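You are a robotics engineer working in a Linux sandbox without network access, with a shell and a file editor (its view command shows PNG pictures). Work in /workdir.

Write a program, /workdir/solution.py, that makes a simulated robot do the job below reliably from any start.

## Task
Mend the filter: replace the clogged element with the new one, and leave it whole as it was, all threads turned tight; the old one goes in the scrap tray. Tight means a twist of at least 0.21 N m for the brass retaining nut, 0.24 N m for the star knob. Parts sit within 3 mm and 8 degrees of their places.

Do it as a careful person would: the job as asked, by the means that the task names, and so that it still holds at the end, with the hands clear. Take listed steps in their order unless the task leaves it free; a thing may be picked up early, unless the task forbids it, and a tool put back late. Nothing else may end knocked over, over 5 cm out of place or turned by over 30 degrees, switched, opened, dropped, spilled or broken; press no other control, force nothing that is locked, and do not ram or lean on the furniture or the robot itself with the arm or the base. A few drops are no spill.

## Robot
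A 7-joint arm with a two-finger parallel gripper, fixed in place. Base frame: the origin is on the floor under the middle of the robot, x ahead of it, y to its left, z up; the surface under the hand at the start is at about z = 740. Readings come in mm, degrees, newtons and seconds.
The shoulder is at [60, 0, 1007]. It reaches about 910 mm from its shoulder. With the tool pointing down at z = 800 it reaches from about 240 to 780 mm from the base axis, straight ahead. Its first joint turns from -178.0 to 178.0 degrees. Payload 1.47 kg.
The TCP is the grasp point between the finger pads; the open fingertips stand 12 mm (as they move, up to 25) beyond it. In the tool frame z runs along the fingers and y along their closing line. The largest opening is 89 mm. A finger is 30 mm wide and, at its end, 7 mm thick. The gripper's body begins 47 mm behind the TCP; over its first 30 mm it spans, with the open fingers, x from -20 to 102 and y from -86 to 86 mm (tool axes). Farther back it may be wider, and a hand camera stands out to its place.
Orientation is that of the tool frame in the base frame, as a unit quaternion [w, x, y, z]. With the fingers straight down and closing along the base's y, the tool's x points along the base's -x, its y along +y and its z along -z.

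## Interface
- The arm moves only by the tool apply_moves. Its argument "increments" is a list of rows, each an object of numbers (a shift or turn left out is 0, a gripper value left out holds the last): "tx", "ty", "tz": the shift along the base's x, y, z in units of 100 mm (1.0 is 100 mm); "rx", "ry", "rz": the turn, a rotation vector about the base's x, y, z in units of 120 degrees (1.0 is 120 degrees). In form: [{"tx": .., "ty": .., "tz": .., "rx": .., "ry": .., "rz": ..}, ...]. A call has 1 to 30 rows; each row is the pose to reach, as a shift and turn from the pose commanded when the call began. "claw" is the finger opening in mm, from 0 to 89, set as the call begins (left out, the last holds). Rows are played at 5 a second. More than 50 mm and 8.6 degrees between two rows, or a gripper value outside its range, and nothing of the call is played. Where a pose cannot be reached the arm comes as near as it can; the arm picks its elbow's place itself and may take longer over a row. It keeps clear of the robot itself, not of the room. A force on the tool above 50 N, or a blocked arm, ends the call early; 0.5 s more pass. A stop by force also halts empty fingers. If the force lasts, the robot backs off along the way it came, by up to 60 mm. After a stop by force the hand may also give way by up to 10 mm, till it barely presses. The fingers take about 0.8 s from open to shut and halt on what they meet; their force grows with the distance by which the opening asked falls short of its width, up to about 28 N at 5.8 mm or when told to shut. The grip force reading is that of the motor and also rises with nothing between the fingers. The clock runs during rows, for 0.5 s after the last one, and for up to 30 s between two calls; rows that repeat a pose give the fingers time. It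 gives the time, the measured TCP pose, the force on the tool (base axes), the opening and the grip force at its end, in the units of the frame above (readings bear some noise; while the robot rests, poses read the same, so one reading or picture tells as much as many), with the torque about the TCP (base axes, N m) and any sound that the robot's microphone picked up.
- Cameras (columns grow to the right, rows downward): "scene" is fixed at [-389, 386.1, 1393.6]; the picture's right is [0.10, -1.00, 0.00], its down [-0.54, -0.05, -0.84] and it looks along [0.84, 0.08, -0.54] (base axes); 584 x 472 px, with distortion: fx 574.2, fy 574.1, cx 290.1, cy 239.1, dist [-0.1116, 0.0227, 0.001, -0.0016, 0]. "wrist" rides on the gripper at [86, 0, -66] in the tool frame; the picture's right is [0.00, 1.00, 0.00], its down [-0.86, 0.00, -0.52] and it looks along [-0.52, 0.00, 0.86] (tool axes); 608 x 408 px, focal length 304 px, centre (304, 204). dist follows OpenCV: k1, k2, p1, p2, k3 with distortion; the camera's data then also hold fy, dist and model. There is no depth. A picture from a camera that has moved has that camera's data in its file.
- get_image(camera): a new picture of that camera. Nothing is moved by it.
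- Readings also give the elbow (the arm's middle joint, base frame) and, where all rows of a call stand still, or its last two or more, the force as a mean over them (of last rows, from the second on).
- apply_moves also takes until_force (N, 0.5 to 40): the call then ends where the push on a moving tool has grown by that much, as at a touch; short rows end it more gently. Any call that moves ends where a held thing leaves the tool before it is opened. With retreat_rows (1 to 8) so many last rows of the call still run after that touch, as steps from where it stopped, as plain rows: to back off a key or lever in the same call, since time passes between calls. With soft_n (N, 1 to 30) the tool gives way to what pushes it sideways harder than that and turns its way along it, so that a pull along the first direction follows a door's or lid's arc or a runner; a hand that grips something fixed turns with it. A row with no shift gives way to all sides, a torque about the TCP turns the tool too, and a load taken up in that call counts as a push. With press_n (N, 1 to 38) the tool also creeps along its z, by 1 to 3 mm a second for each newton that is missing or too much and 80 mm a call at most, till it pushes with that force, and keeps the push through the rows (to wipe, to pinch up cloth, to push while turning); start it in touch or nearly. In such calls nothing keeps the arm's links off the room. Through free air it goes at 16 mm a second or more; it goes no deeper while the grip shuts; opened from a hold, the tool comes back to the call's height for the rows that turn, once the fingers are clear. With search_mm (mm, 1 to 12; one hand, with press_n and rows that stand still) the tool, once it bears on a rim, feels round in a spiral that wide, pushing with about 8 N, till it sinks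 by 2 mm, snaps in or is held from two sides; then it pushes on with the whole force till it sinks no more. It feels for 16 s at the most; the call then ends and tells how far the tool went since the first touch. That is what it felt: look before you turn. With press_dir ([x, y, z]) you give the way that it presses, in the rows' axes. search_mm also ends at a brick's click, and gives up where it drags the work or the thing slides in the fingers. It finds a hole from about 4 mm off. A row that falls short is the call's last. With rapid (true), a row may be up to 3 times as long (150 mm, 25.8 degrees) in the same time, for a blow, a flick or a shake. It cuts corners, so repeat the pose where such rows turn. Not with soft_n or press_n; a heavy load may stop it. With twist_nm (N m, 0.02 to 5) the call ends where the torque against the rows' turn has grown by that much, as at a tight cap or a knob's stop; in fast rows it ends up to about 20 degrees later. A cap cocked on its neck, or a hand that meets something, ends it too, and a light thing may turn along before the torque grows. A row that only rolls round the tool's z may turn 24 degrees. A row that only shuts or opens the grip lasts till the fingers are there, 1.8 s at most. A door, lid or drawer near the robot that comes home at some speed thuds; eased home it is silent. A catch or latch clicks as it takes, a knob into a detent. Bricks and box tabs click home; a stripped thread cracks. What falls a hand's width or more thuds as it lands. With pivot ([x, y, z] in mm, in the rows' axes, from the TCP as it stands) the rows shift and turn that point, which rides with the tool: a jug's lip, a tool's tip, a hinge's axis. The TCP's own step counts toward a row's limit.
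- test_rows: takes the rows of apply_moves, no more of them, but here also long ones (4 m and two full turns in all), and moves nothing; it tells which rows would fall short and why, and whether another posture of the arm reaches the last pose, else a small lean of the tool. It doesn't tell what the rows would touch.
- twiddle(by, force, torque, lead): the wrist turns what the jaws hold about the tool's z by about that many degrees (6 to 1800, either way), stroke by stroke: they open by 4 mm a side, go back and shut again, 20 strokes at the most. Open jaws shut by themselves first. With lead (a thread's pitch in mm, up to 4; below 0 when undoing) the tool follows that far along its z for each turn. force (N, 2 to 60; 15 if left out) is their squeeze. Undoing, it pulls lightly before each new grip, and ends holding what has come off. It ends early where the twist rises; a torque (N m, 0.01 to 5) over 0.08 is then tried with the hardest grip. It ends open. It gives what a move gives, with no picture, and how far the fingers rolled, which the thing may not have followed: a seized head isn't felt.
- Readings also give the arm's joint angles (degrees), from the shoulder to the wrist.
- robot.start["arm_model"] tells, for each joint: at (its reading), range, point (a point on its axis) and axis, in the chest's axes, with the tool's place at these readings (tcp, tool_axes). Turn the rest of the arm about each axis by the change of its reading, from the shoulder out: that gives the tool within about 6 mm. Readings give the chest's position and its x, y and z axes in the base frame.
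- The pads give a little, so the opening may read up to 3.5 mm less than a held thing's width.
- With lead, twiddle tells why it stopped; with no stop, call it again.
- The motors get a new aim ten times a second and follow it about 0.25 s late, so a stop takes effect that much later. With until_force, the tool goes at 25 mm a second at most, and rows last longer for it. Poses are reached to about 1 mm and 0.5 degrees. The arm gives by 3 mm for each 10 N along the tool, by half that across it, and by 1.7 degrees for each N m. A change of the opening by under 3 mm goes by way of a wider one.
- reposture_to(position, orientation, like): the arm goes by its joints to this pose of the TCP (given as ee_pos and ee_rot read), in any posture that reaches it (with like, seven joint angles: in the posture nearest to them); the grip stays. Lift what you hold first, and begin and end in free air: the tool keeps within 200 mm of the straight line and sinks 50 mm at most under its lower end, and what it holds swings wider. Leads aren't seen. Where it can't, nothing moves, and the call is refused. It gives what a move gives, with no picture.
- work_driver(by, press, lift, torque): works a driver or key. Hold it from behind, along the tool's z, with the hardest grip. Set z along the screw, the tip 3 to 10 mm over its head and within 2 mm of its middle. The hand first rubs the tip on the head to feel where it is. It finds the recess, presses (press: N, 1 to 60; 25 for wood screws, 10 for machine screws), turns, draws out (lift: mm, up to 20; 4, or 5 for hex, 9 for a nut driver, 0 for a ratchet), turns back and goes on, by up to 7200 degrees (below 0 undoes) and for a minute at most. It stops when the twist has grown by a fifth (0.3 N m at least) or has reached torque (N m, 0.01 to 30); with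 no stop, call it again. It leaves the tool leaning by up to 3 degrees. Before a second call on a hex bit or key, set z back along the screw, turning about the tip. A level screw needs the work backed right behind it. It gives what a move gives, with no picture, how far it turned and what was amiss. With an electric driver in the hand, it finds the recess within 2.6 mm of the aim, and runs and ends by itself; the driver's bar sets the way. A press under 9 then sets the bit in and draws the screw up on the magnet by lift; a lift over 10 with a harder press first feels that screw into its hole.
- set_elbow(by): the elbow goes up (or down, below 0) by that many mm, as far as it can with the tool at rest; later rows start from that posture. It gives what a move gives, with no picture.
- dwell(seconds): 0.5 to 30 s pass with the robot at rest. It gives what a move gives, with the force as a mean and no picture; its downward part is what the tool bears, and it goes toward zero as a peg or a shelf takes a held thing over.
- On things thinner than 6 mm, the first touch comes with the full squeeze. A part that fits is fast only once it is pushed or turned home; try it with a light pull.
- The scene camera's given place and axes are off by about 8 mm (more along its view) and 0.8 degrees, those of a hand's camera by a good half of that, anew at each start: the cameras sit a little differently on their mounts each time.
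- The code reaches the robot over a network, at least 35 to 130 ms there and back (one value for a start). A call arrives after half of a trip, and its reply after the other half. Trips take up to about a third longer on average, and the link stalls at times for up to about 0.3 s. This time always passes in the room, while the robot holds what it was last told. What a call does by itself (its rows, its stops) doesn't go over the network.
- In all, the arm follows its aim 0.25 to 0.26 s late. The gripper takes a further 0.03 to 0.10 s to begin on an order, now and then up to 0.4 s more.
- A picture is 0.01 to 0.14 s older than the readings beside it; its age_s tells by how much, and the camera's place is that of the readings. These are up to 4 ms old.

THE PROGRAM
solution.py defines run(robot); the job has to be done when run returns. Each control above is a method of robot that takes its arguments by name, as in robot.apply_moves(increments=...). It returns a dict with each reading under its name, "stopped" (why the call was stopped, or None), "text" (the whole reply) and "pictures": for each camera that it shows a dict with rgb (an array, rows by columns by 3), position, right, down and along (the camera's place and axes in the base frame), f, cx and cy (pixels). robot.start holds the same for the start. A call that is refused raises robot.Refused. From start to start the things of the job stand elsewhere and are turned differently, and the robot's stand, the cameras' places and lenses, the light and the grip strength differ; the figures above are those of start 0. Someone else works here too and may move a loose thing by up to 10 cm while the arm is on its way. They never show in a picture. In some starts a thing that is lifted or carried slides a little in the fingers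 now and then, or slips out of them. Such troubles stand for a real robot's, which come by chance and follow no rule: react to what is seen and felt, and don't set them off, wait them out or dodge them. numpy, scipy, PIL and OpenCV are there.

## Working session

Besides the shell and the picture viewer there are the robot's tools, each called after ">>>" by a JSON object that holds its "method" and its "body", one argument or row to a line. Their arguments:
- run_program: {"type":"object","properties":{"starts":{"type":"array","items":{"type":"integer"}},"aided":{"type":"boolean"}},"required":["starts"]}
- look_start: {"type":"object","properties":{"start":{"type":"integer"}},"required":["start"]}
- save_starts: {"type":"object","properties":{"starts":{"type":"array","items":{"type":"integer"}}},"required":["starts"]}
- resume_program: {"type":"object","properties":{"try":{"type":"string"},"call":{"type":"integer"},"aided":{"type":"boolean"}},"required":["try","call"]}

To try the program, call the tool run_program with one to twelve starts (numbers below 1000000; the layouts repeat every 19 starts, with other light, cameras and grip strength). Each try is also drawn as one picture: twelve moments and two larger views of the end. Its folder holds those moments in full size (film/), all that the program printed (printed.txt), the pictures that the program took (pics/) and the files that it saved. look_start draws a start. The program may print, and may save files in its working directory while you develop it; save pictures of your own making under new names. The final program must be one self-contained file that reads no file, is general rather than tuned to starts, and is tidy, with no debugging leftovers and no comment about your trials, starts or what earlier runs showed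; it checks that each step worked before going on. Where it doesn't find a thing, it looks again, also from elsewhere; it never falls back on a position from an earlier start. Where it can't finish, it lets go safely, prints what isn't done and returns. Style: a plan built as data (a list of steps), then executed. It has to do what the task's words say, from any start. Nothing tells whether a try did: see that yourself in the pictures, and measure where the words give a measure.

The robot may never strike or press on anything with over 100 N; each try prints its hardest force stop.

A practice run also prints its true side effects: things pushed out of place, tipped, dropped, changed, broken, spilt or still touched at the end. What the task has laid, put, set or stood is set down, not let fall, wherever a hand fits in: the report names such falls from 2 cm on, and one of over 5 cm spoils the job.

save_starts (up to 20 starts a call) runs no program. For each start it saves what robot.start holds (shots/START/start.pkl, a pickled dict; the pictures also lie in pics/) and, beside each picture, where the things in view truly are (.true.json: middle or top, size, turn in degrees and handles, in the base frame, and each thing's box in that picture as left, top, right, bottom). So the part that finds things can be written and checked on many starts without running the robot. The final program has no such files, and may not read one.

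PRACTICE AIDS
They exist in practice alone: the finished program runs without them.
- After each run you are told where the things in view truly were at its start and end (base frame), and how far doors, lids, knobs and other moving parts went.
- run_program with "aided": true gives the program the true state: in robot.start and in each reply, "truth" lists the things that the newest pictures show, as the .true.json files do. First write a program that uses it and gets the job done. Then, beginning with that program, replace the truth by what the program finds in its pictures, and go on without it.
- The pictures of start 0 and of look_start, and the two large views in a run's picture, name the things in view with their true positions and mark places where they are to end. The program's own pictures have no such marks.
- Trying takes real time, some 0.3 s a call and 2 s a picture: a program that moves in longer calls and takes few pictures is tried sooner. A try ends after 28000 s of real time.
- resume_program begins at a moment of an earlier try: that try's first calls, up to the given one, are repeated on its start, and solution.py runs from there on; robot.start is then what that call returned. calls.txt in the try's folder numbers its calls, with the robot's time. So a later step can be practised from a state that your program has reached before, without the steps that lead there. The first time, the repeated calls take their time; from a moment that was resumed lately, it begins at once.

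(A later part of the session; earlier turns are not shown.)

```bash
cd /workdir; cat my/p4_job.py
```

```text
# ---------------------------------------------------------------------------------------------
# The job
# ---------------------------------------------------------------------------------------------

BOARD_TOP = 758.0       # first guess; the filter's pictures give the true height
SEEN = 0.45             # the agreement from which a thing counts as found
TWIST = 0.4             # N m, what both threads are tightened to
IN_LINE = 12            # degrees between a part's axis and the fingers that count as in line
STROKE = 216            # degrees of one turn of the wrist on a thread


def lean(held):
    """The angle, about the closing line, between a held part's axis and the fingers."""
    return np.degrees(np.arctan2(-held.axis[0], -held.axis[2]))


class Job:
    def __init__(self, robot):
        self.robot, self.arm = robot, Arm(robot)
        self.mount = self.arm.pose.inverse() @ camera_pose(robot.start["pictures"]["wrist"])
        self.parts = make_parts()
        self.bench = None
        self.held = None        # the part in the hand
        self.in_hand = None     # its pose in the tool's frame

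    # -- Moving

    def move(self, *goals, **options):
        """Move, and make sure that what is held stays. Returns whether an asked-for touch came."""
        stopped = self.arm.move(*goals, **options)
        if self.held and (self.arm.gap < self.held.width - 6 or "left the" in (stopped or "")):
            part, self.held = self.held, None
            raise Trouble(f"the {part.name} slipped out of the fingers")
        if stopped and not options.keys() & {"until_force", "press_n"}:
            raise Trouble(f"the arm was stopped: {stopped}")
        return bool(stopped)

    def clearance(self, poses, gaps=None, but=None, load=None):
        """How far the arm, and a part at the pose `load` in the hand, stay from all else."""
        spheres = hand_spheres(gaps or [self.arm.gap])
        if load:
            spheres = np.r_[spheres, np.c_[load.to_world(self.held.solid.points), 0 * self.held.solid.points[:, 0]][::3]]
        spheres = np.concatenate([np.r_[np.c_[q.to_world(spheres[:, :3]), spheres[:, 3]], forearm_spheres(q)]
                                  for q in poses])
        return self.bench.clearance(spheres[:, :3], spheres[:, 3], but)

    def travel(self, goal, settle=2):
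        """Go to a pose by the lowest way that is clear."""
        def raised(pose, z):
            pose = pose.at_height(max(z, pose.p[2]))
            for _ in range(30):
                if stretch(pose) > 628:
                    pose = pose.shifted(-5 * direction(outward(pose.p)))
            return pose

        start, load = self.arm.aim, self.held and self.in_hand
        needed = min(18, self.clearance([start, goal], load=load) - 2)
        heights = np.arange(max(start.p[2], goal.p[2]), 1180, 20)
        for route in [[goal]] + [[raised(start, z), raised(goal, z), goal] for z in heights]:
            poses = self.arm.path(route, 15)
            if not poses or min(map(stretch, poses)) > 200 and self.clearance(poses, load=load) > needed:
                self.move(*route, settle=settle)
                return
        raise Trouble("there is no clear way for the arm")

    def open_to(self, gap):
        if abs(self.arm.gap - gap) > 3:
            self.arm.grip(gap)

    # -- Looking

    def look(self):
        picture = self.robot.get_image(camera="wrist")["pictures"]["wrist"]
        view = View(picture, self.arm.pose @ self.mount, self.arm.pose)
        for finger in finger_hulls(self.arm.gap):
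            view.blank_out(view.tool.to_world(finger))
        return view

    def look_past_load(self):
        view = self.look()
        if self.held:
            view.blank_out((view.tool @ self.in_hand).to_world(self.held.solid.points))
        return view

    def viewpoint(self, target, distance, facing, pitch):
        """The tool pose from which the hand's camera looks at a point."""
        tool = tool_pose(target, facing, pitch)
        return tool.shifted(-tool.R @ self.mount.to_world(UP * distance))

    def overviews(self):
        """Pictures of the bench from one side after the other."""
        self.open_to(89)
        away = heading(self.bench.frame.R[:, 1])
        for x, y, distance, aside in ((0, 60, 430, 0), (-170, 110, 330, 35), (170, 60, 330, -35),
                                      (-120, -40, 330, -70), (120, -40, 330, 70), (0, 170, 330, 0)):
            for pitch in (20, 10, 30, 0, 40):
                pose = self.viewpoint(self.bench.at(x, y, 0).p, distance, away + aside, pitch)
                if within_reach(pose) and stretch(pose) > 330 and self.clearance([pose]) > 30:
                    self.travel(pose)
                    yield self.look()
                    break

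    def recognise(self, thing, views):
        """Update a thing's pose from the views: try where it was, then everywhere."""
        bench, pose, score = self.bench, None, 0
        if thing.pose is not None and bench.on_rod(thing):
            pose, score = bench.search_rod(thing, views)
        elif thing.pose is not None:
            near = thing.centre + [(x, y, 0) for x in range(-8, 9, 4) for y in range(-8, 9, 4)]
            pose, score = bench.search(thing, views, near, 4)
        if score < SEEN + 0.1:
            spacing = int(np.clip(thing.radius / 2.5, 7, 16))
            spots = bench.grid(range(-330, 350, spacing), range(-160, 340, spacing))
            finds = [(pose, score), bench.search(thing, views, spots, spacing)]
            if thing is not bench.tray:
                finds.append(bench.search_rod(thing, views))
            pose, score = max(finds, key=lambda find: find[1])
        if score < SEEN:
            return False
        thing.pose = pose
        if not bench.on_rod(thing):
            thing.pose = bench.refine(thing, pose, views)
        return True

    def find(self, thing):
        """Find a thing from where the hand is, or else from elsewhere."""
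        if self.recognise(thing, [self.look()]):
            return
        for view in self.overviews():
            if self.recognise(thing, [view]):
                return
        raise Trouble(f"the {thing.name} is nowhere to be seen")

    def inspect(self):
        """Measure how the held part sits between the fingers."""
        part, view = self.held, self.look()
        pinch = self.in_hand.to_world(UP * part.pinch)

        def sitting(x):
            shift, tilt, spin, zero = x[..., :3], x[..., 3], x[..., 4], 0 * x[..., 0]
            return (Pose.of(np.concatenate([pinch + shift, np.stack([zero, tilt, zero], -1)], -1))
                    @ (self.in_hand.shifted(-pinch) @ Pose.of(np.stack([zero] * 5 + [spin], -1))))

        def score(rows, coarse):
            match, share = part.solid.match(view, view.tool @ sitting(rows), 2 * coarse)
            return match * ramp(share, 0.3, 0.6) * (1 - 0.1 * np.tanh(np.linalg.norm(rows[:, :4], axis=1) / 8))

        seeds = [(x, 0, z, tilt, spin) for x in range(-12, 13, 3) for z in range(-12, 19, 3)
                 for tilt in range(-24, 25, 6) for spin in range(0, max(part.period, 1), 18)]
        row, value = climb(score, seeds, (1.5, 0.7 if part.period else 0.2, 1.5, 3, 8 if part.period else 0))
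        if value < 0.25:
            raise Trouble(f"the {part.name} does not sit well in the fingers")
        x, _ = fit_edges([part.solid], [view], lambda x, _: self.mount.inverse() @ sitting(row + x),
                         (1, 0.5, 1, 1.5, 3), reaches=(3, 2))
        self.in_hand = sitting(row + x)

    # -- Finding the filter

    def sightings(self):
        """Pictures that may show the filter: the fixed camera's, and the hand's from all round."""
        first = outward(self.arm.pose.p)
        for bearing in (first, 45, 0, 90, -45, -90):
            if bearing != first:
                self.move(tool_pose(at_height(SHOULDER + 430 * direction(bearing), 1130), bearing, 20), settle=2)
            picture = self.robot.get_image(camera="scene")["pictures"]["scene"]
            yield View(picture, camera_pose(picture))
            yield self.look()

    def find_filter(self):
        """Find the filter roughly, then measure it and the hand camera's mount together."""
        self.open_to(89)
        self.move(self.arm.aim.at_height(max(self.arm.aim.p[2], 1120)))
        everywhere = np.array([(x, y, BOARD_TOP) for x in range(-400, 900, 12) for y in range(-850, 850, 12)])
        for view in self.sightings():
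            frame, score = find_housing(view, everywhere, 12)
            if score < 0.13:
                continue
            above = tool_pose(at_height(frame.p, 1120), outward(frame.p), 10)
            try:
                self.arm.straighten(above)
            except self.robot.Refused:
                self.move(above)
            self.move(above, settle=2)
            frame, score = find_housing(self.look(), everywhere[np.linalg.norm(everywhere - frame.p, axis=1) < 90], 8)
            if score > 0.2:
                self.calibrate(frame)
                return
        raise Trouble("the filter is nowhere to be seen")

    def calibrate(self, frame):
        views = []
        for aside, ahead, height, pitch in ((100, -30, 240, 14), (90, 0, 178, 0), (0, 35, 195, -18),
                                            (-90, 0, 178, 0), (-100, -30, 240, 14)):
            facing = outward(frame.p) + aside
            self.move(tool_pose(frame.p + ahead * direction(facing) + height * UP, facing, pitch), settle=3)
            views.append(self.look())

        def relative(x, view):
            return (view.tool @ self.mount @ Pose.of(x[4:])).inverse() @ frame @ Pose.of([*x[:3], 0, 0, x[3]])

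        x, share = fit_edges([PLATE, HOUSING], views, relative, (5, 5, 3, 2, 5, 5, 5, 0.6, 0.6, 0.6),
                             reaches=(20, 14, 8, 4, 3, 2))
        if share < 0.5:
            raise Trouble("the filter's outline does not fit its pictures")
        self.mount = self.mount @ Pose.of(x[4:])
        self.bench = Bench(frame @ Pose.of([*x[:3], 0, 0, x[3]]), list(self.parts.values()))
        for name in ("knob", "cover", "nut", "old"):
            self.parts[name].pose = self.bench.at(0, 0, self.parts[name].seat)

    def survey(self):
        """Find the leaflet, the tray and the new element."""
        missing, views = [self.bench.tray, self.parts["new"]], []
        for view in self.overviews():
            views.append(view)
            self.bench.mark_leaflet(views)
            missing = [thing for thing in missing if not self.recognise(thing, [view])]
            if not missing:
                return
        raise Trouble(f"the {missing[0].name} is nowhere to be seen")

    # -- Picking up and setting down

    def pinching(self, part, pose, facing, pitch):
        """The tool pose that pinches a part resting at `pose`, with the fingertips off the surface
        and, if it is to be stood up from this hold, short of its foot."""
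        angle = abs(lean(tool_pose(UP, facing, pitch).inverse() @ pose))
        pinch = part.pinch if angle < IN_LINE else min(part.pinch, 0.7 * part.height)
        tool = tool_pose(pose.to_world(UP * pinch), facing, pitch).backed(14)
        floor = pose.to_world(part.middle) - UP * part.stature(angle_between(pose.axis, UP))
        tips = np.array([(x, 0, fingertip(part.width)) for x in (-15, 15)])
        for point, normal in [(floor, UP)] + [(pose.p, pose.axis)] * int(angle < 60):
            tool = tool.shifted(normal * max(0, 3.5 - ((tool.to_world(tips) - point) @ normal).min()))
        return tool

    def has_room(self, tool, part, slack):
        """Whether the open hand can come to this pose along its fingers."""
        way = [tool, tool.backed(30), tool.backed(60)]
        return all(map(within_reach, way)) and self.clearance(way, [part.width, part.width + 18], part) > slack

    def plan_grasp(self, part):
        """The tool pose that pinches a part as nearly in line with it as there is room for."""
        if abs(part.pose.axis[2]) > 0.9:
            facings = heading(part.pose.R[:, 0]) + 90 + np.arange(0, 360, 36 if part.period else 12)
        else:
            facings = heading(part.pose.axis) + np.array([0, 180])
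        options = []
        for pose, facing, pitch in product(part.either_way(), facings, range(-40, 61, 5)):
            tool = tool_pose(pose.p, facing, pitch)
            angle = abs(lean(tool.inverse() @ pose))
            if angle < 100 or not part.reversible:
                options.append((angle + abs(wrist_angle(tool)) / 12, pose, facing, pitch))
        options.sort(key=lambda option: option[0])
        for slack, (_, *option) in product((14, 4), options):
            tool = self.pinching(part, *option)
            if self.has_room(tool, part, slack):
                return tool
        raise Trouble(f"the {part.name} lies where the hand cannot get at it")

    def approach(self, part):
        """Bring the open fingers round a part, checking on the way that it is still there."""
        if part.pose is None:
            self.find(part)
        for _ in range(4):
            self.open_to(part.width + 18)
            self.travel(self.plan_grasp(part).backed(60))
            self.find(part)
            grasp = self.plan_grasp(part)
            offset = self.arm.aim.inverse() @ grasp.backed(60)
            if np.linalg.norm(offset.p) > 12 or np.linalg.norm(turn_vector(offset.R)) > 25:
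                continue
            self.travel(grasp.backed(45), settle=0)
            before = part.centre
            touched = self.move(grasp, step=5, settle=2, until_force=5)
            if not touched and self.recognise(part, [self.look()]) and level_distance(part.centre, before) < 3:
                return
            self.move(grasp.backed(60), step=20, settle=2)
            self.find(part)
        raise Trouble(f"the fingers do not get round the {part.name}")

    def shut_on(self, part):
        if abs(self.arm.grip(0) - part.width) > 4:
            self.arm.grip(part.width + 18)
            raise Trouble(f"the fingers missed the {part.name}")

    def take(self, part):
        """Lift a part that the fingers have shut on clear of the rod or the surface."""
        rise = ROD_TIP + 12 - self.bench.height_of(part.pose.p) if self.bench.on_rod(part) else 25
        self.in_hand = min((self.arm.pose.inverse() @ pose for pose in part.either_way()), key=lambda q: q.axis[2])
        self.held, part.pose = part, None
        self.in_hand.p[1] -= self.in_hand.to_world(UP * part.pinch)[1]
        if self.move(self.arm.aim.shifted(UP * rise), step=5, until_force=12):
            self.release()
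            raise Trouble(f"the {part.name} does not come free")

    def pick(self, part):
        self.approach(part)
        if part.pitch and self.bench.on_rod(part):
            self.unscrew(part)
        else:
            self.shut_on(part)
        self.take(part)

    def release(self):
        """Let go of the held part where it is, and back off."""
        part, self.held = self.held, None
        part.pose = self.arm.pose @ self.in_hand
        self.arm.grip(part.width + 14)
        self.move(self.arm.aim.backed(60), step=20, settle=2)

    def carrying(self, centre, facing, tilt=0.0):
        """The tool pose that puts the held part's centre at a point, with its axis at this tilt."""
        tool = tool_pose(centre, facing, tilt - lean(self.in_hand))
        return tool.shifted(-tool.R @ self.in_hand.to_world(self.held.middle))

    def plan_rest(self, spots):
        """The centre, facing and tilt at which to rest the held part, as upright as can be."""
        part = self.held
        tilts = [sign * tilt for tilt in part.tilts for sign in (1, -1)[:1 + bool(tilt)]]
        for tilt in (tilt for tilt in tilts if -46 < tilt - lean(self.in_hand) < 61):
            for slack, spot in product((14, 4), spots[:40]):
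                centre = at_height(spot, self.bench.floor(spot) + part.stature(tilt))
                for aside in sorted(range(-105, 106, 15), key=abs):
                    rest = centre, outward(spot) + aside, tilt
                    tool = self.carrying(*rest)
                    regrasp = self.pinching(part, tool @ self.in_hand, rest[1] + 180 * (tilt < 0), min(abs(tilt), 55))
                    if (within_reach(tool.shifted(UP * 20)) and self.has_room(tool, part, slack)
                            and self.clearance([tool.shifted(UP * 5)], load=self.in_hand) > slack
                            and (tilt == 0 or self.has_room(regrasp, part, slack))):
                        return rest
        raise Trouble(f"there is no place to set the {part.name} down")

    def set_down(self, spots):
        """Lower the held part onto the first of the spots that has room, till it touches."""
        part = self.held
        for _ in range(4):
            centre, facing, tilt = self.plan_rest(spots)
            self.travel(self.carrying(centre + UP * 20, facing, tilt))
            self.inspect()
            self.move(self.carrying(centre + UP * 8, facing, tilt), step=5, until_force=3)
            touched = self.move(self.carrying(centre - UP * 8, facing, tilt), step=2.5, until_force=3)
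            if touched and (self.arm.pose @ self.in_hand).to_world(part.middle)[2] < centre[2] + 6:
                self.release()
                self.find(part)
                return
            self.move(self.arm.aim.shifted(UP * 30), step=20)
            if touched:
                spots = [spot for spot in spots if level_distance(spot, centre) > 2 * part.radius]
        raise Trouble(f"the {part.name} finds no rest")

    # -- Threads

    def regrip(self, part, wrist):
        """Take a new hold of a part on the rod, with the wrist near this angle."""
        self.open_to(part.width + 13)
        angle = wrist_angle(self.arm.aim) - wrist
        if part.period:
            angle = 36 * round(angle / 36)
        if abs(angle) > 5:
            self.arm.roll(angle)
        hold = self.bench.frame.p + UP * (self.bench.height_of(part.pose.p) + part.pinch + 14)
        self.move(tool_pose(hold, attitude(self.arm.aim)[0]), step=5, settle=2)
        self.shut_on(part)

    def stroke(self, part, angle, **options):
        """Turn a gripped part along its thread. Returns whether the twist ended the stroke."""
        height = self.bench.height_of(part.pose.p)
        rise = np.clip(height + part.pitch * angle / 360, part.seat, max(height, part.thread_start)) - height
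        stopped = self.arm.roll(angle, rise, **options)
        part.pose = part.pose @ Pose.of([0, 0, rise, 0, 0, angle])
        return bool(stopped)

    def is_threaded(self, part):
        """Pull lightly on a gripped part."""
        before = self.arm.aim
        if self.move(before.shifted(UP * 4.5), step=1.5, until_force=5):
            return True
        part.pose = part.pose.shifted(UP * 4.5)
        return False

    def unscrew(self, part):
        for _ in range(20):
            self.regrip(part, STROKE / 2)
            self.stroke(part, STROKE)
            if not self.is_threaded(part):
                return
        raise Trouble(f"the {part.name} does not come off its thread")

    def start_thread(self, part):
        """Turn a part under light pressure till its thread has caught."""
        for _ in range(5):
            self.regrip(part, -STROKE / 2)
            self.stroke(part, -STROKE, pace=12, press_n=3, twist_nm=0.15)
            if self.is_threaded(part):
                return
            self.move(self.arm.aim.shifted(-UP * 4.5), step=1.5, until_force=3)
            part.pose = self.bench.at(0, 0, part.thread_start)
        raise Trouble(f"the thread of the {part.name} does not catch")

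    def run_down(self, part):
        """Turn a part down to its seat, slowly at the end."""
        for _ in range(20):
            self.regrip(part, -STROKE / 2)
            near = self.bench.height_of(part.pose.p) - part.seat < 1.7 * part.pitch
            if self.stroke(part, -STROKE, pace=8 if near else 22, twist_nm=0.12):
                return
        raise Trouble(f"the {part.name} does not come to a stop")

    def tighten(self, part):
        """Turn in small steps till the twist is reached or the fingers slip."""
        for _ in range(3):
            self.arm.grip(part.width + 13)
            idle = self.arm.twist
            self.regrip(part, -STROKE / 4)
            twists = []
            while len(twists) < 30 and max(twists, default=0) < TWIST:
                self.arm.roll(-4)
                twists.append(self.arm.twist - idle)
            if max(twists) > 1.3 * part.tight:
                return
        raise Trouble(f"the {part.name} does not get tight")

    # -- The steps of the plan

    def take_off(self, name):
        """Take a part off the filter and rest it on the board."""
        part = self.parts[name]
        if self.held is not part:
            self.pick(part)
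        self.set_down(self.bench.free_spots(part))

    def scrap(self, name):
        part, tray = self.parts[name], self.bench.tray
        for _ in range(4):
            if self.held is not part:
                self.pick(part)
            self.travel(self.carrying(tray.centre + UP * 110, outward(tray.centre), lean(self.in_hand)))
            if not self.recognise(tray, [self.look()]):
                self.set_down(self.bench.free_spots(part))
                self.find(tray)
                continue
            self.set_down([tray.pose.to_world(np.array([x, y, 0])) for x in (0, -22, 22) for y in (0, -22, 22)])
            self.find(tray)
            if self.bench.in_tray(part):
                return
        raise Trouble(f"the {part.name} is not in the tray")

    def put_on(self, name):
        """Lower a part over the rod till it rests on its seat or on the start of its thread."""
        part, bench = self.parts[name], self.bench

        def over_rod(foot):
            along = heading(bench.frame.R[:, 0])
            facing = min((along, along + 180), key=lambda f: abs(wrap(f - outward(bench.frame.p))))
            return self.carrying(bench.at(0, 0, foot).p + part.middle, facing)

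        for _ in range(5):
            if self.held is not part:
                self.pick(part)
            if abs(lean(self.in_hand)) < IN_LINE:
                self.travel(over_rod(ROD_TIP + 14))
                self.inspect()
                if abs(lean(self.in_hand)) < IN_LINE:
                    break
            self.set_down(bench.free_spots(part))
        else:
            raise Trouble(f"the {part.name} does not get in line with the fingers")
        self.move(over_rod(ROD_TIP + 5), step=10, settle=2)
        for _ in range(4):
            foot = bench.height_of((self.arm.pose @ self.in_hand).p)
            goal = self.arm.aim.shifted(UP * (part.thread_start - 5 - foot))
            self.move(goal, step=4, until_force=4)
            if bench.height_of((self.arm.pose @ self.in_hand).p) < part.thread_start + 2.5:
                break
            self.move(self.arm.aim, settle=5, press_n=6, search_mm=4)
        else:
            self.move(over_rod(ROD_TIP + 14), step=5, until_force=12)
            raise Trouble(f"the {part.name} does not go over the rod")
        self.release()
        self.find(part)
        if not bench.on_rod(part) or bench.height_of(part.pose.p) > part.thread_start + 3:
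            raise Trouble(f"the {part.name} does not sit on the filter")

    def screw_tight(self, name):
        part = self.parts[name]
        if part.pose is None or not self.bench.on_rod(part):
            self.put_on(name)
        self.approach(part)
        self.start_thread(part)
        self.run_down(part)
        self.tighten(part)
        self.arm.grip(part.width + 14)
        self.move(self.arm.aim.backed(50), step=20, settle=2)
        self.find(part)
        if not self.bench.on_rod(part) or self.bench.height_of(part.pose.p) > part.seat + 3:
            raise Trouble(f"the {part.name} is not down on its seat")

    def stand_back(self):
        """Leave the hand above the bench and check the result from there."""
        views = [next(self.overviews())]
        old = self.parts["old"]
        if self.recognise(self.bench.tray, views) and self.recognise(old, views) and not self.bench.in_tray(old):
            self.scrap("old")
            next(self.overviews())

    # -- When a step goes wrong

    def back_off(self):
        """Get the hand into free air. A held part stays in it."""
        self.arm.move(settle=3)
        if self.held is None:
            self.arm.grip(min(89, max(self.arm.gap + 14, 50)))
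            self.arm.move(self.arm.aim.backed(30), step=5, until_force=15)

    def give_up(self):
        """Rest what is held and clear the hand."""
        try:
            if self.held:
                self.set_down(self.bench.free_spots(self.held))
        except Trouble:
            if self.held:
                self.arm.move(self.arm.aim.shifted(-UP * 200), step=4, until_force=3)
        self.arm.grip(89)
        self.arm.move(self.arm.aim.shifted(UP * max(0, 1000 - self.arm.aim.p[2])), step=5, until_force=15)


@dataclass
class Step:
    aim: str
    action: callable
    arguments: tuple = ()


PLAN = [
    Step("find the filter", Job.find_filter),
    Step("find the new element and the tray", Job.survey),
    Step("unscrew the star knob", Job.take_off, ("knob",)),
    Step("lift the cover off", Job.take_off, ("cover",)),
    Step("unscrew the retaining nut", Job.take_off, ("nut",)),
    Step("put the clogged element in the scrap tray", Job.scrap, ("old",)),
    Step("put the new element on", Job.put_on, ("new",)),
    Step("put the retaining nut on", Job.put_on, ("nut",)),
    Step("turn the retaining nut tight", Job.screw_tight, ("nut",)),
    Step("put the cover on", Job.put_on, ("cover",)),
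    Step("put the star knob on", Job.put_on, ("knob",)),
    Step("turn the star knob tight", Job.screw_tight, ("knob",)),
    Step("check the result with the hand clear", Job.stand_back),
]


def carry_out(job, step, attempts=3):
    for _ in range(attempts):
        try:
            step.action(job, *step.arguments)
            return True
        except (Trouble, job.robot.Refused) as trouble:
            print(f"{step.aim}: {trouble}")
            job.back_off()
    return False


def run(robot):
    job = Job(robot)
    for i, step in enumerate(PLAN):
        if not carry_out(job, step):
            job.give_up()
            print("Not done: " + "; ".join(left.aim for left in PLAN[i:]))
            return
    print("The filter has its new element and both threads are tight.")
```

```bash
cd /workdir; cat my/dev_tail.py my/ed.py my/rlib.py my/lg.sh my/sv.py; cat my/t13.py
```

```text
# ======================= development harness (not part of the final file) =======================
import pickle as _pk, time as _tm, sys as _sys
_N={'knob':'star knob','cover':'filter cover','nut':'brass retaining nut','old':'clogged element','new':'element'}
_S=dict(n=0,calls=0,truth={},log=open('log.txt','w'),job=None,pic=None)
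def _L(*a):
    j=_S['job']; print(f"[{_S['calls']} t{j.arm.state['t']:.0f}]" if j else '',*a,file=_S['log'],flush=True)
class _Rob:
    def __init__(s,r): s.r=r; s.start=r.start; s.Refused=r.Refused
    def __getattr__(s,n):
        f=getattr(s.r,n)
        def g(**k):
            r=f(**k); _S['calls']+=1
            if n=='get_image':
                _S['pic']=list(r['pictures'].values())[0]; _S['truth']={t['name']:t for t in r.get('truth',[]) if 'centre' in t}
            else:
                o={a:b for a,b in k.items() if a!='increments'}
                if r.get('stopped') or 'press_n' in k or 'sound' in r['text'] or n!='apply_moves':
                    _L('  CALL',n,o if n=='apply_moves' else '',r['ee_pos'],'F',r['ft_force'],'T',r['wrist_torque'][2],'gap',r['finger_gap'],'|',r['stopped'],'|',' '.join(l for l in r['text'].split('\n') if not l.split(':')[0] in('t','ee_pos','ee_rot','ft_force','wrist_torque','finger_gap','grip_force','joint angles','elbow','chest position','chest axes','truth','mean force'))[:400])
                _S.setdefault('trace',[]).append((r['t'],o,r['ee_pos'],r['ee_rot'],r['ft_force'],r['wrist_torque'],r['finger_gap'],r['grip_force'],r['joint angles'],r['stopped']))
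            return r
        return g
def _key(job,th):
    for k,p in job.parts.items():
        if p is th: return k
    return 'tray'
def _err(job,th,pose):
    t=_S['truth'].get(_N.get(_key(job,th),'scrap tray'))
    if pose is None or t is None: return 'no truth' if pose is not None else None
    return f"err {(pose.to_world(th.middle)-t['centre']).round(1)} tilt {angle_between(pose.axis,UP):.1f}/{t['tilt']}"
def _wrap(cls,name,after=None,before=None):
    f=getattr(cls,name)
    def g(s,*a,**k):
        if before: before(s,*a,**k)
        r=f(s,*a,**k)
        if after: after(s,r,*a,**k)
        return r
    setattr(cls,name,g)
def _look(j,v):
    _S['n']+=1; who=_sys._getframe(2).f_code.co_name; d=dict(_S['pic']); T=lambda q:None if q is None else (q.p,q.R)
    d.update(p=v.tool.p,R=v.tool.R,gap=j.arm.gap,truth=_S['truth'],mount=T(j.mount),bench=T(j.bench and j.bench.frame),parts={k:T(p.pose) for k,p in j.parts.items()},tray=T(j.bench and j.bench.tray.pose),
      leaflet=T(j.bench.leaflet[0].pose) if j.bench and j.bench.leaflet else None,held=j.held and _key(j,j.held),in_hand=T(j.in_hand),who=who,call=_S['calls'])
    _pk.dump(d,open(f"v{_S['n']:03d}.pkl",'wb'))
_wrap(Job,'look',_look)
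_wrap(Job,'recognise',lambda j,r,th,v:_L(f"v{_S['n']} recognise",_key(j,th),r,_S.pop('sc',None),_err(j,th,th.pose),th.pose is not None and j.bench.frame.to_local(th.pose.p).round(1)))
_wrap(Bench,'search',lambda b,r,*a:_S.setdefault('sc',[]).append(round(float(r[1]),2)))
_wrap(Bench,'search_rod',lambda b,r,*a:_S.setdefault('sc',[]).append('rod%.2f'%r[1]))
_climb=climb
def climb(*a,**k):
    r=_climb(*a,**k); _S['climb']=r[1]; return r
_fh=find_housing
def find_housing(*a):
    r=_fh(*a); _L('housing',r[0] and (r[0].p.round(1),round(heading(r[0].R[:,0]),1)),round(r[1],2)); return r
_wrap(Job,'inspect',lambda j,r:_L(f"v{_S['n']} inspect",_key(j,j.held),round(_S['climb'],2),'was',_S['was'],'now',j.in_hand.p.round(1),round(lean(j.in_hand),1),_err(j,j.held,j.arm.pose@j.in_hand),'gap',j.arm.gap),lambda j:_S.update(was=(j.in_hand.p.round(1),round(float(lean(j.in_hand)),1))))
_wrap(Job,'calibrate',lambda j,r,f:_L('calibrated',j.bench.frame.p.round(2),round(heading(j.bench.frame.R[:,0]),2),j.mount.p.round(2),_S['truth'].get('filter cover',{}).get('centre')))
_wrap(Job,'plan_grasp',lambda j,r,p:_L('grasp',_key(j,p),r.p.round(1),'wrist',round(wrist_angle(r)),'lean',round(lean(r.inverse()@p.pose))))
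_wrap(Job,'plan_rest',lambda j,r,s:_L('rest',j.bench.frame.to_local(r[0]).round(),round(wrap(outward(r[0])-r[1])),r[2]))
_wrap(Job,'stroke',lambda j,r,p,a,**k:_L('stroke',_key(j,p),a,k,r,'h',round(j.bench.height_of(p.pose.p),1),'F',j.arm.force,'T',j.arm.twist,'gap',j.arm.gap))
_wrap(Arm,'roll',lambda a,r,x,*_,**k:abs(x)<5 and _L('  tw',a.twist))
_co=carry_out
def carry_out(job,step):
    _L('==== STEP',step.aim); _S['job']=job
    r=_co(job,step); _pk.dump(_S.get('trace'),open('trace.pkl','wb')); return r
_print=print
def print(*a,**k):
    if 'file' not in k: _L('PRINT',*a)
    _print(*a,**k)
_run=run
def run(robot):
    np.set_printoptions(legacy='1.25',suppress=True)
    _run(_Rob(robot)); print('t',_S['job'].arm.state['t'],'calls',_S['calls'],'pics',_S['n'])
def sub(f,a,b):
    f='/workdir/my/'+{1:'p1_motion',2:'p2_vision',3:'p3_world',4:'p4_job',5:'dev_tail'}[f]+'.py'
    s=open(f).read(); assert s.count(a)==1,(f,s.count(a),a); open(f,'w').write(s.replace(a,b))
def between(f,a,b,new):
    f='/workdir/my/'+{1:'p1_motion',2:'p2_vision',3:'p3_world',4:'p4_job',5:'dev_tail'}[f]+'.py'
    s=open(f).read(); assert s.count(a)==1,(f,s.count(a),a); i=s.index(a); k=s.index(b,i+1) if b else len(s); open(f,'w').write(s[:i]+new+s[k:])
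import pickle,json,time,sys,glob,re
for f in ('p1_motion','p2_vision','p3_world','p4_job'): exec(open(f'/workdir/my/{f}.py').read())
_t=open('/workdir/my/tlib.py').read(); exec(_t[_t.index('np.set_print'):])
NAMES={'knob':'star knob','cover':'filter cover','nut':'brass retaining nut','old':'clogged element','new':'element','tray':'scrap tray','filter':'filter head'}
def restore(f,past=False):
    d=pickle.load(open(f,'rb')); j=Job.__new__(Job); U=lambda q:None if q is None else Pose(q[0].copy(),q[1].copy())
    j.parts=make_parts(); j.mount=U(d['mount']); j.bench=Bench(U(d['bench']),list(j.parts.values()))
    for k,p in j.parts.items(): p.pose=U(d['parts'][k])
    j.bench.tray.pose=U(d['tray'])
    if d['leaflet']: j.bench.leaflet=[Block(U(d['leaflet']),(430,330),200,bears=False)]
    j.held=d['held'] and j.parts[d['held']]; j.in_hand=U(d['in_hand']); T=Pose(d['p'],d['R'])
    v=View(d,T@j.mount,T)
    v=v.without([T.to_world(q) for q in finger_hulls(d['gap'])])
    if d.get('filter'): j.bench.filter.pose=U(d['filter'])
    if j.held and past: v=v.without([j.held.corners(T@j.in_hand)])
    j.look=lambda:v; j.things=dict(j.parts,tray=j.bench.tray,filter=j.bench.filter)
    return j,v,d
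def events(run,kind):
    for line in open(f'{run}/log.txt'):
        m=re.search(r' v(\d+) '+kind+r' (\w+)',line)
        if m: yield f'{run}/v{int(m[1]):03d}.pkl',m[2]
def label(im,t):
    cv2.putText(im,t,(4,16),0,.5,(0,0,255),1,cv2.LINE_AA); return im
#!/bin/bash
# compact view of a log: lg.sh run [from-pattern]
awk -v pat="${2:-STEP}" '$0~pat{p=1} p' /workdir/runs/$1/log.txt | grep -v "CALL.*until_force': 5}.*row's line" | sed "s/array//; s/  */ /g; s/stopped in row \([0-9]*\): the force on the tool changed.*/TOUCH r\1/; s/stopped in row \([0-9]*\): the torque grew.*/TWIST r\1/; s/joints allow a turn about the tool's z of: [^]]*]//; s/CALL apply_moves//; s/; the commanded pose.*//" | awk '/ tw /{printf "%s ",$4; next} {print}' | cut -c1-${3:-230}
import sys,pickle,glob,cv2,numpy as np
fs=[f for a in sys.argv[3:] for f in sorted(glob.glob('runs/'+a+'.pkl'))]; cols=int(sys.argv[1]); sc=float(sys.argv[2]); L=[]
for f in fs:
    d=pickle.load(open(f,'rb')); im=cv2.resize(d['rgb'][:,:,::-1].copy(),None,fx=sc,fy=sc,interpolation=cv2.INTER_AREA if sc<1 else cv2.INTER_CUBIC)
    cv2.putText(im,f[5:-4].replace('start','')+' '+d['who'],(4,14),0,.45,(0,0,255),1,cv2.LINE_AA); L.append(im)
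while len(L)%cols: L.append(0*L[0])
cv2.imwrite('my/v.png',np.vstack([np.hstack(L[i:i+cols]) for i in range(0,len(L),cols)]))
exec(open('my/rlib.py').read())
s=open('my/t12.py').read(); exec(s[s.index('C=pickle'):s.index('for nm,f')])
g=lambda c:c['s']**.33*f3(c)**.67
L=[]
def show(c,t):
    j,v,d=restore(c['f'],True); L.append(label(crop(d['rgb'],v,[(j.parts[c['k']].solid,Pose(c['p'],c['R']))],200,.7),f"{c['k']}{c['tilt']} {t} {c['s']:.2f} {f3(c):.2f}"))
for c in sorted([c for c in C if c['lab']=='false'],key=lambda c:-g(c))[:24]: show(c,'F')
for c in sorted([c for c in C if c['lab']=='true'],key=g)[:8]: show(c,'T')
by={}
for c in C:
    if c['lab']!='false': by.setdefault((c['f'],c['k']),{'true':[],'wrongway':[]})[c['lab']].append(c)
P=[(max(b['true'],key=g),max(b['wrongway'],key=g)) for b in by.values() if b['true'] and b['wrongway']]
for a,b in sorted(P,key=lambda p:g(p[0])-g(p[1]))[:8]: show(a,'T'); show(b,'W')
sheet(L,8)
```

```bash
cd /workdir; cat my/cand.py my/t11.py my/t12.py my/mock.py my/reg.py my/tlib.py; ls runs runs/015* | head -60; nproc; free -g
```

```text
exec(open('my/rlib.py').read())
fs=[f for a in sys.argv[2:] for f in sorted(glob.glob('runs/'+a+'.pkl'))]; out=[]
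for f in fs:
    try: j,v,d=restore(f,True)
    except Exception: continue
    b=j.bench
    for k in('knob','cover','nut','old','new'):
        th=j.parts[k]; t=d['truth'].get(NAMES[k])
        if j.held is th: continue
        spacing=int(np.clip(th.radius/2.5,7,16)); spots=b.grid(range(-330,350,spacing),range(-160,340,spacing))
        for p,s in b.search(th,v,spots,spacing):
            if s<.3: continue
            q=b.refine(th,p,v); e=np.linalg.norm(q.to_world(th.middle)-t['centre']) if t else 999; tl=angle_between(q.axis,UP)
            dt=abs(tl-t['tilt']) if t else 0
            if th.reversible: dt=min(dt,abs(180-dt))
            if t and level_distance(t['centre'],b.rod(0))<6 and e<25: continue
            out.append(dict(f=f,k=k,p=q.p,R=q.R,s=s,e=e,tilt=round(tl),lab='true' if e<4 and dt<20 else 'wrongway' if e<22 else 'false'))
pickle.dump(out,open(sys.argv[1],'wb'))
exec(open('my/rlib.py').read())
C=pickle.load(open('my/c1.pkl','rb'))+pickle.load(open('my/c2.pkl','rb'))
last=None
for c in C:
    if c['f']!=last: j,v,d=restore(c['f'],True); last=c['f']
    S=j.parts[c['k']].solid; P=Pose(c['p'],c['R']); _,px,n,l=S.contour(v,v.camera.inverse()@P)
    offs=np.arange(-4,4.1,.5); lines=px[:,None]+offs[:,None]*n[:,None]; own=v.colour(S.border); t=n[:,::-1]*[1,-1]
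    c['N']=v.contrast(own,lines,n[:,None]); c['T']=v.contrast(own,lines,t[:,None]); c['w']=l*lookup(v.clear,px[None])[0]
    c['m']=S.match(v,Pose(P.p[None,None],P.R[None]),0)[0]
pickle.dump(C,open('my/c3.pkl','wb'))
import pickle,numpy as np
np.set_printoptions(precision=2,suppress=True,linewidth=170)
C=pickle.load(open('my/c3.pkl','rb')); ramp=lambda x,a,b:np.clip((x-a)/(b-a),0,1)
def f1(c):
    N,T=c['N'],c['T']; near=N[:,7:10].max(1); off=np.maximum(N[:,3:5].mean(1),N[:,12:14].mean(1))
    return (c['w']*ramp(near/(np.maximum(off,T[:,8])+.03),.8,2)).sum()/(c['w'].sum()+5)
def f2(c):
    N,T=c['N'],c['T']; near=N[:,7:10].max(1); 
    return (c['w']*ramp(near/(N.max(1)+.03),.5,.9)*ramp(near/(T[:,8]+.02),1,3)).sum()/(c['w'].sum()+5)
def f3(c):
    N,T=c['N'],c['T']; near=N[:,7:10].max(1); off=N[:,[2,3,4,5,11,12,13,14]].mean(1)
    return (c['w']*ramp(near/(off+.03),1,2)*ramp(near/(T[:,8]+.02),1,3)).sum()/(c['w'].sum()+5)
for nm,f in(('s',lambda c:c['s']),('f1',f1),('f2',f2),('f3',f3),('s*f2',lambda c:np.sqrt(c['s']*f2(c))),('s*f3',lambda c:np.sqrt(c['s']*f3(c)))):
    print(nm)
    for k in('knob','cover','nut','old','new'):
        g=lambda l:np.array([f(c) for c in C if c['k']==k and c['lab']==l] or [0])
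        T,F=g('true'),g('false'); byf={}
        for c in C:
            if c['k']==k and c['lab']!='false': byf.setdefault(c['f'],{'true':[],'wrongway':[]})[c['lab']].append(f(c))
        m=np.array([max(b['true'])-max(b['wrongway']) for b in byf.values() if b['true'] and b['wrongway']] or [9])
        print('  ',k,len(T),'true',np.percentile(T,[0,10,25,50]),'false',len(F),np.percentile(F,[50,90,100]),'margin',np.percentile(m,[0,10,50]),(m<0).sum(),len(m))
import pickle,json,time,sys,glob
for f in ('p1_motion','p2_vision','p3_world','p4_job'): exec(open(f'/workdir/my/{f}.py').read())
np.set_printoptions(precision=1,suppress=True,linewidth=170)
class Rob:
    Refused=KeyError
    def __init__(s,start):
        s.start=start; w,x,y,z=start['ee_rot']; s.P=Pose(np.array(start['ee_pos']),Rotation.from_quat([x,y,z,w]).as_matrix()); s.gap=89; s.t=0; s.j7=start['joint angles'][6]
    def rep(s):
        x,y,z,w=Rotation.from_matrix(s.P.R).as_quat()
        return {'ee_pos':s.P.p,'ee_rot':[w,x,y,z],'finger_gap':s.gap,'ft_force':[0,0,0],'stopped':None,'joint angles':[0]*6+[wrist_angle(s.P)],'t':s.t}
    def apply_moves(s,increments,claw=None,**k):
        if claw is not None: s.gap=claw
        prev=Pose(np.zeros(3),np.eye(3))
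        for r in increments:
            q=Pose(np.array([r['tx'],r['ty'],r['tz']])*100,turn(np.array([r['rx'],r['ry'],r['rz']])*120))
            assert np.linalg.norm(q.p-prev.p)<50.01 and np.linalg.norm(turn_vector(q.R@prev.R.T))<8.6,(q.p-prev.p,turn_vector(q.R@prev.R.T)); prev=q
        s.P=Pose(s.P.p+q.p,q.R@s.P.R); s.t+=.2*len(increments)+.5
        return s.rep()
def setup(s):
    d=pickle.load(open(f'shots/{s}/start.pkl','rb')); T={t['name']:t for c in('scene','wrist') for t in json.load(open(f'shots/{s}/pics/000_{c}.true.json'))['things'] if 'centre' in t}
    for f in glob.glob(f'runs/012_start{s}/e1.pkl'): T.update(pickle.load(open(f,'rb'))['truth'])
    j=Job(Rob(d)); F=at_height(T['filter cover']['centre'],758); yaw=T['filter cover']['yaw']; B=j.bench=Bench(Pose(F,turn(UP*yaw)),list(j.parts.values())); P=j.parts
    for n in('knob','cover','nut','old'): P[n].pose=B.at(0,0,P[n].seat)
    B.tray.pose=B.at(195,95,0); e=T['element']; P['new'].pose=B.resting(P['new'],np.array([[*e['centre'][:2],yaw+90]]),90 if e['tilt']>45 else 0)[0]
    L=T.get('filter leaflet')
    Q=Pose(np.array(L['centre']),turn(UP*L['yaw']))@Pose.of([0,-96,-132,0,0,0]) if L else B.at(0,230,-18)
    B.leaflet=[Block(Q@Pose.of([0,0,0,54,0,0])@Pose.of([0,165,-200,0,0,0]),(430,330),200,bears=False)]
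    j.look=lambda:None
    return j
def pick(j,p,out):
    j.open_to(p.width+18); g=j.plan_grasp(p); j.travel(g.backed(60)); j.move(g); j.arm.grip(p.width); j.take(p); out.append(f'g({wrist_angle(g):.0f},{lean(j.in_hand):.0f})')
def down(j,spots,out):
    c,f,t=j.plan_rest(spots); j.travel(j.carrying(c+UP*20,f,t)); j.move(j.carrying(c,f,t)); j.release(); out.append(f'{j.bench.frame.to_local(c)[:2].round().astype(int).tolist()}w{wrap(outward(c)-f):.0f}t{t}')
def put(j,p,out):
    B=j.bench
    for _ in range(6):
        pick(j,p,out)
        if abs(lean(j.in_hand))<12: break
        down(j,B.free_spots(p),out)
    else: raise Trouble('loop')
    f=heading(B.frame.R[:,0]); f=min((f,f+180),key=lambda f:abs(wrap(f-outward(B.frame.p)))); j.travel(j.carrying(B.at(0,0,156).p+p.middle,f)); j.move(j.carrying(B.at(0,0,p.seat).p+p.middle,f)); j.release()
if __name__=='__main__':
  for s in range(19):
    j=setup(s); B=j.bench; P=j.parts; out=[s]; t=time.time()
    try:
        j.move(tool_pose(at_height(B.frame.p,1120),outward(B.frame.p),10)); out.append(f'views{len(list(j.overviews()))}')
        for n in('knob','cover','nut'): out.append(n); pick(j,P[n],out); down(j,B.free_spots(P[n]),out)
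        pick(j,P['old'],out); j.travel(j.carrying(B.tray.centre+UP*110,outward(B.tray.centre),0)); down(j,[B.tray.pose.p],out)
        for n in('new','nut','cover','knob'): out.append(n); put(j,P[n],out)
    except Trouble as e: out.append(f'TROUBLE {e}')
    print(*out,f'{time.time()-t:.0f}s sim{j.robot.t:.0f}')
# global search for each thing in saved views: true score / error, and best score when the thing is absent
exec(open('my/rlib.py').read())
fs=[f for a in sys.argv[2:] for f in sorted(glob.glob('runs/'+a+'.pkl'))]; keys=sys.argv[1].split(',')
for f in fs:
    try: j,v,d=restore(f)
    except Exception: continue
    out=[]
    for k in keys:
        th=j.things[k]
        if j.held is th: continue
        b=j.bench; t=d['truth'].get(NAMES[k]); t0=time.time()
        spacing=int(np.clip(th.radius/2.5,7,16)); spots=b.grid(range(-330,350,spacing),range(-160,340,spacing))
        finds=[b.search(th,[v],spots,spacing)]+([b.search_rod(th,[v])] if k!='tray' else [])
        p,s=max(finds,key=lambda x:x[1])
        if p is None: out.append(f'{k}: none'); continue
        e=np.linalg.norm(p.to_world(th.middle)-t['centre']) if t else 999
        out.append(f"{k}: {'OK ' if e<8 else 'FALSE'} {s:.2f}"+(f" e{e:.1f}" if e<8 else f" at {b.frame.to_local(p.to_world(th.middle)).round()}" if s>.35 else ''))
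    print(f[5:-4],d['who'],' | '.join(out),flush=True)
import pickle,glob,sys,time,json
for f in ('p1_motion','p2_vision'): exec(open(f'/workdir/my/{f}.py').read())
np.set_printoptions(precision=2,suppress=True,linewidth=170)
def draw(im,view,solid,pose,sc,col=(0,255,0)):
    which,px,n,l=solid.contour(view,view.camera.inverse()@pose)
    for p,m in zip(px,n):
        t=m[::-1]*[1,-1]*1.0
        cv2.line(im,tuple((((p-t)+.5)*sc*16-8).astype(int)),tuple((((p+t)+.5)*sc*16-8).astype(int)),col,1,cv2.LINE_AA,4)
    return px
def crop(rgb,view,items,size=400,gamma=.7):
    px=np.concatenate([s.contour(view,view.camera.inverse()@p)[1] for s,p in items]); px=np.clip(px,0,[607,407]); c=(px.min(0)+px.max(0))/2; w=(px.max(0)-px.min(0)).max()/2+14
    sc=size/2/w
    im=cv2.resize((255*(rgb[:,:,::-1]/255.)**gamma).astype(np.uint8),None,fx=sc,fy=sc,interpolation=cv2.INTER_CUBIC)
    for (s,p),col in zip(items,[(0,255,0),(0,0,255),(255,0,255),(255,255,0)]*3): draw(im,view,s,p,sc,col)
    return cv2.getRectSubPix(im,(size,size),tuple(map(float,(c*sc).round()+.5)))
def sheet(L,cols,name='my/v.png'):
    L=list(L)
    while len(L)%cols: L.append(np.zeros_like(L[0]))
    cv2.imwrite(name,np.vstack([np.hstack(L[i:i+cols]) for i in range(0,len(L),cols)]))
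runs:
002_start0
003_start0
004_start0
005_start0
006_start0
007_start0
008_start0
009_start0
010_start0
011_start0
012_start1
012_start10
012_start14
012_start16
012_start18
012_start2
012_start3
012_start4
012_start5
012_start7
012_start8
012_start9
013_start0
013_start2
013_start4
013_start7
014_start0
014_start2
014_start3
014_start7
015_start1
015_start10
015_start14
015_start2
015_start3
015_start5
015_start7
015_start9

runs/015_start1:
calls.txt
film
film.png
log.txt
pics
printed.txt
solution.py
trace.pkl
v001.pkl
v002.pkl
v003.pkl
v004.pkl
v005.pkl
v006.pkl
v007.pkl
v008.pkl
v009.pkl
v010.pkl
v011.pkl
2
               total        used        free      shared  buff/cache   available
Mem:               3           0           3           0           0           3
Swap:              0           0           0
```

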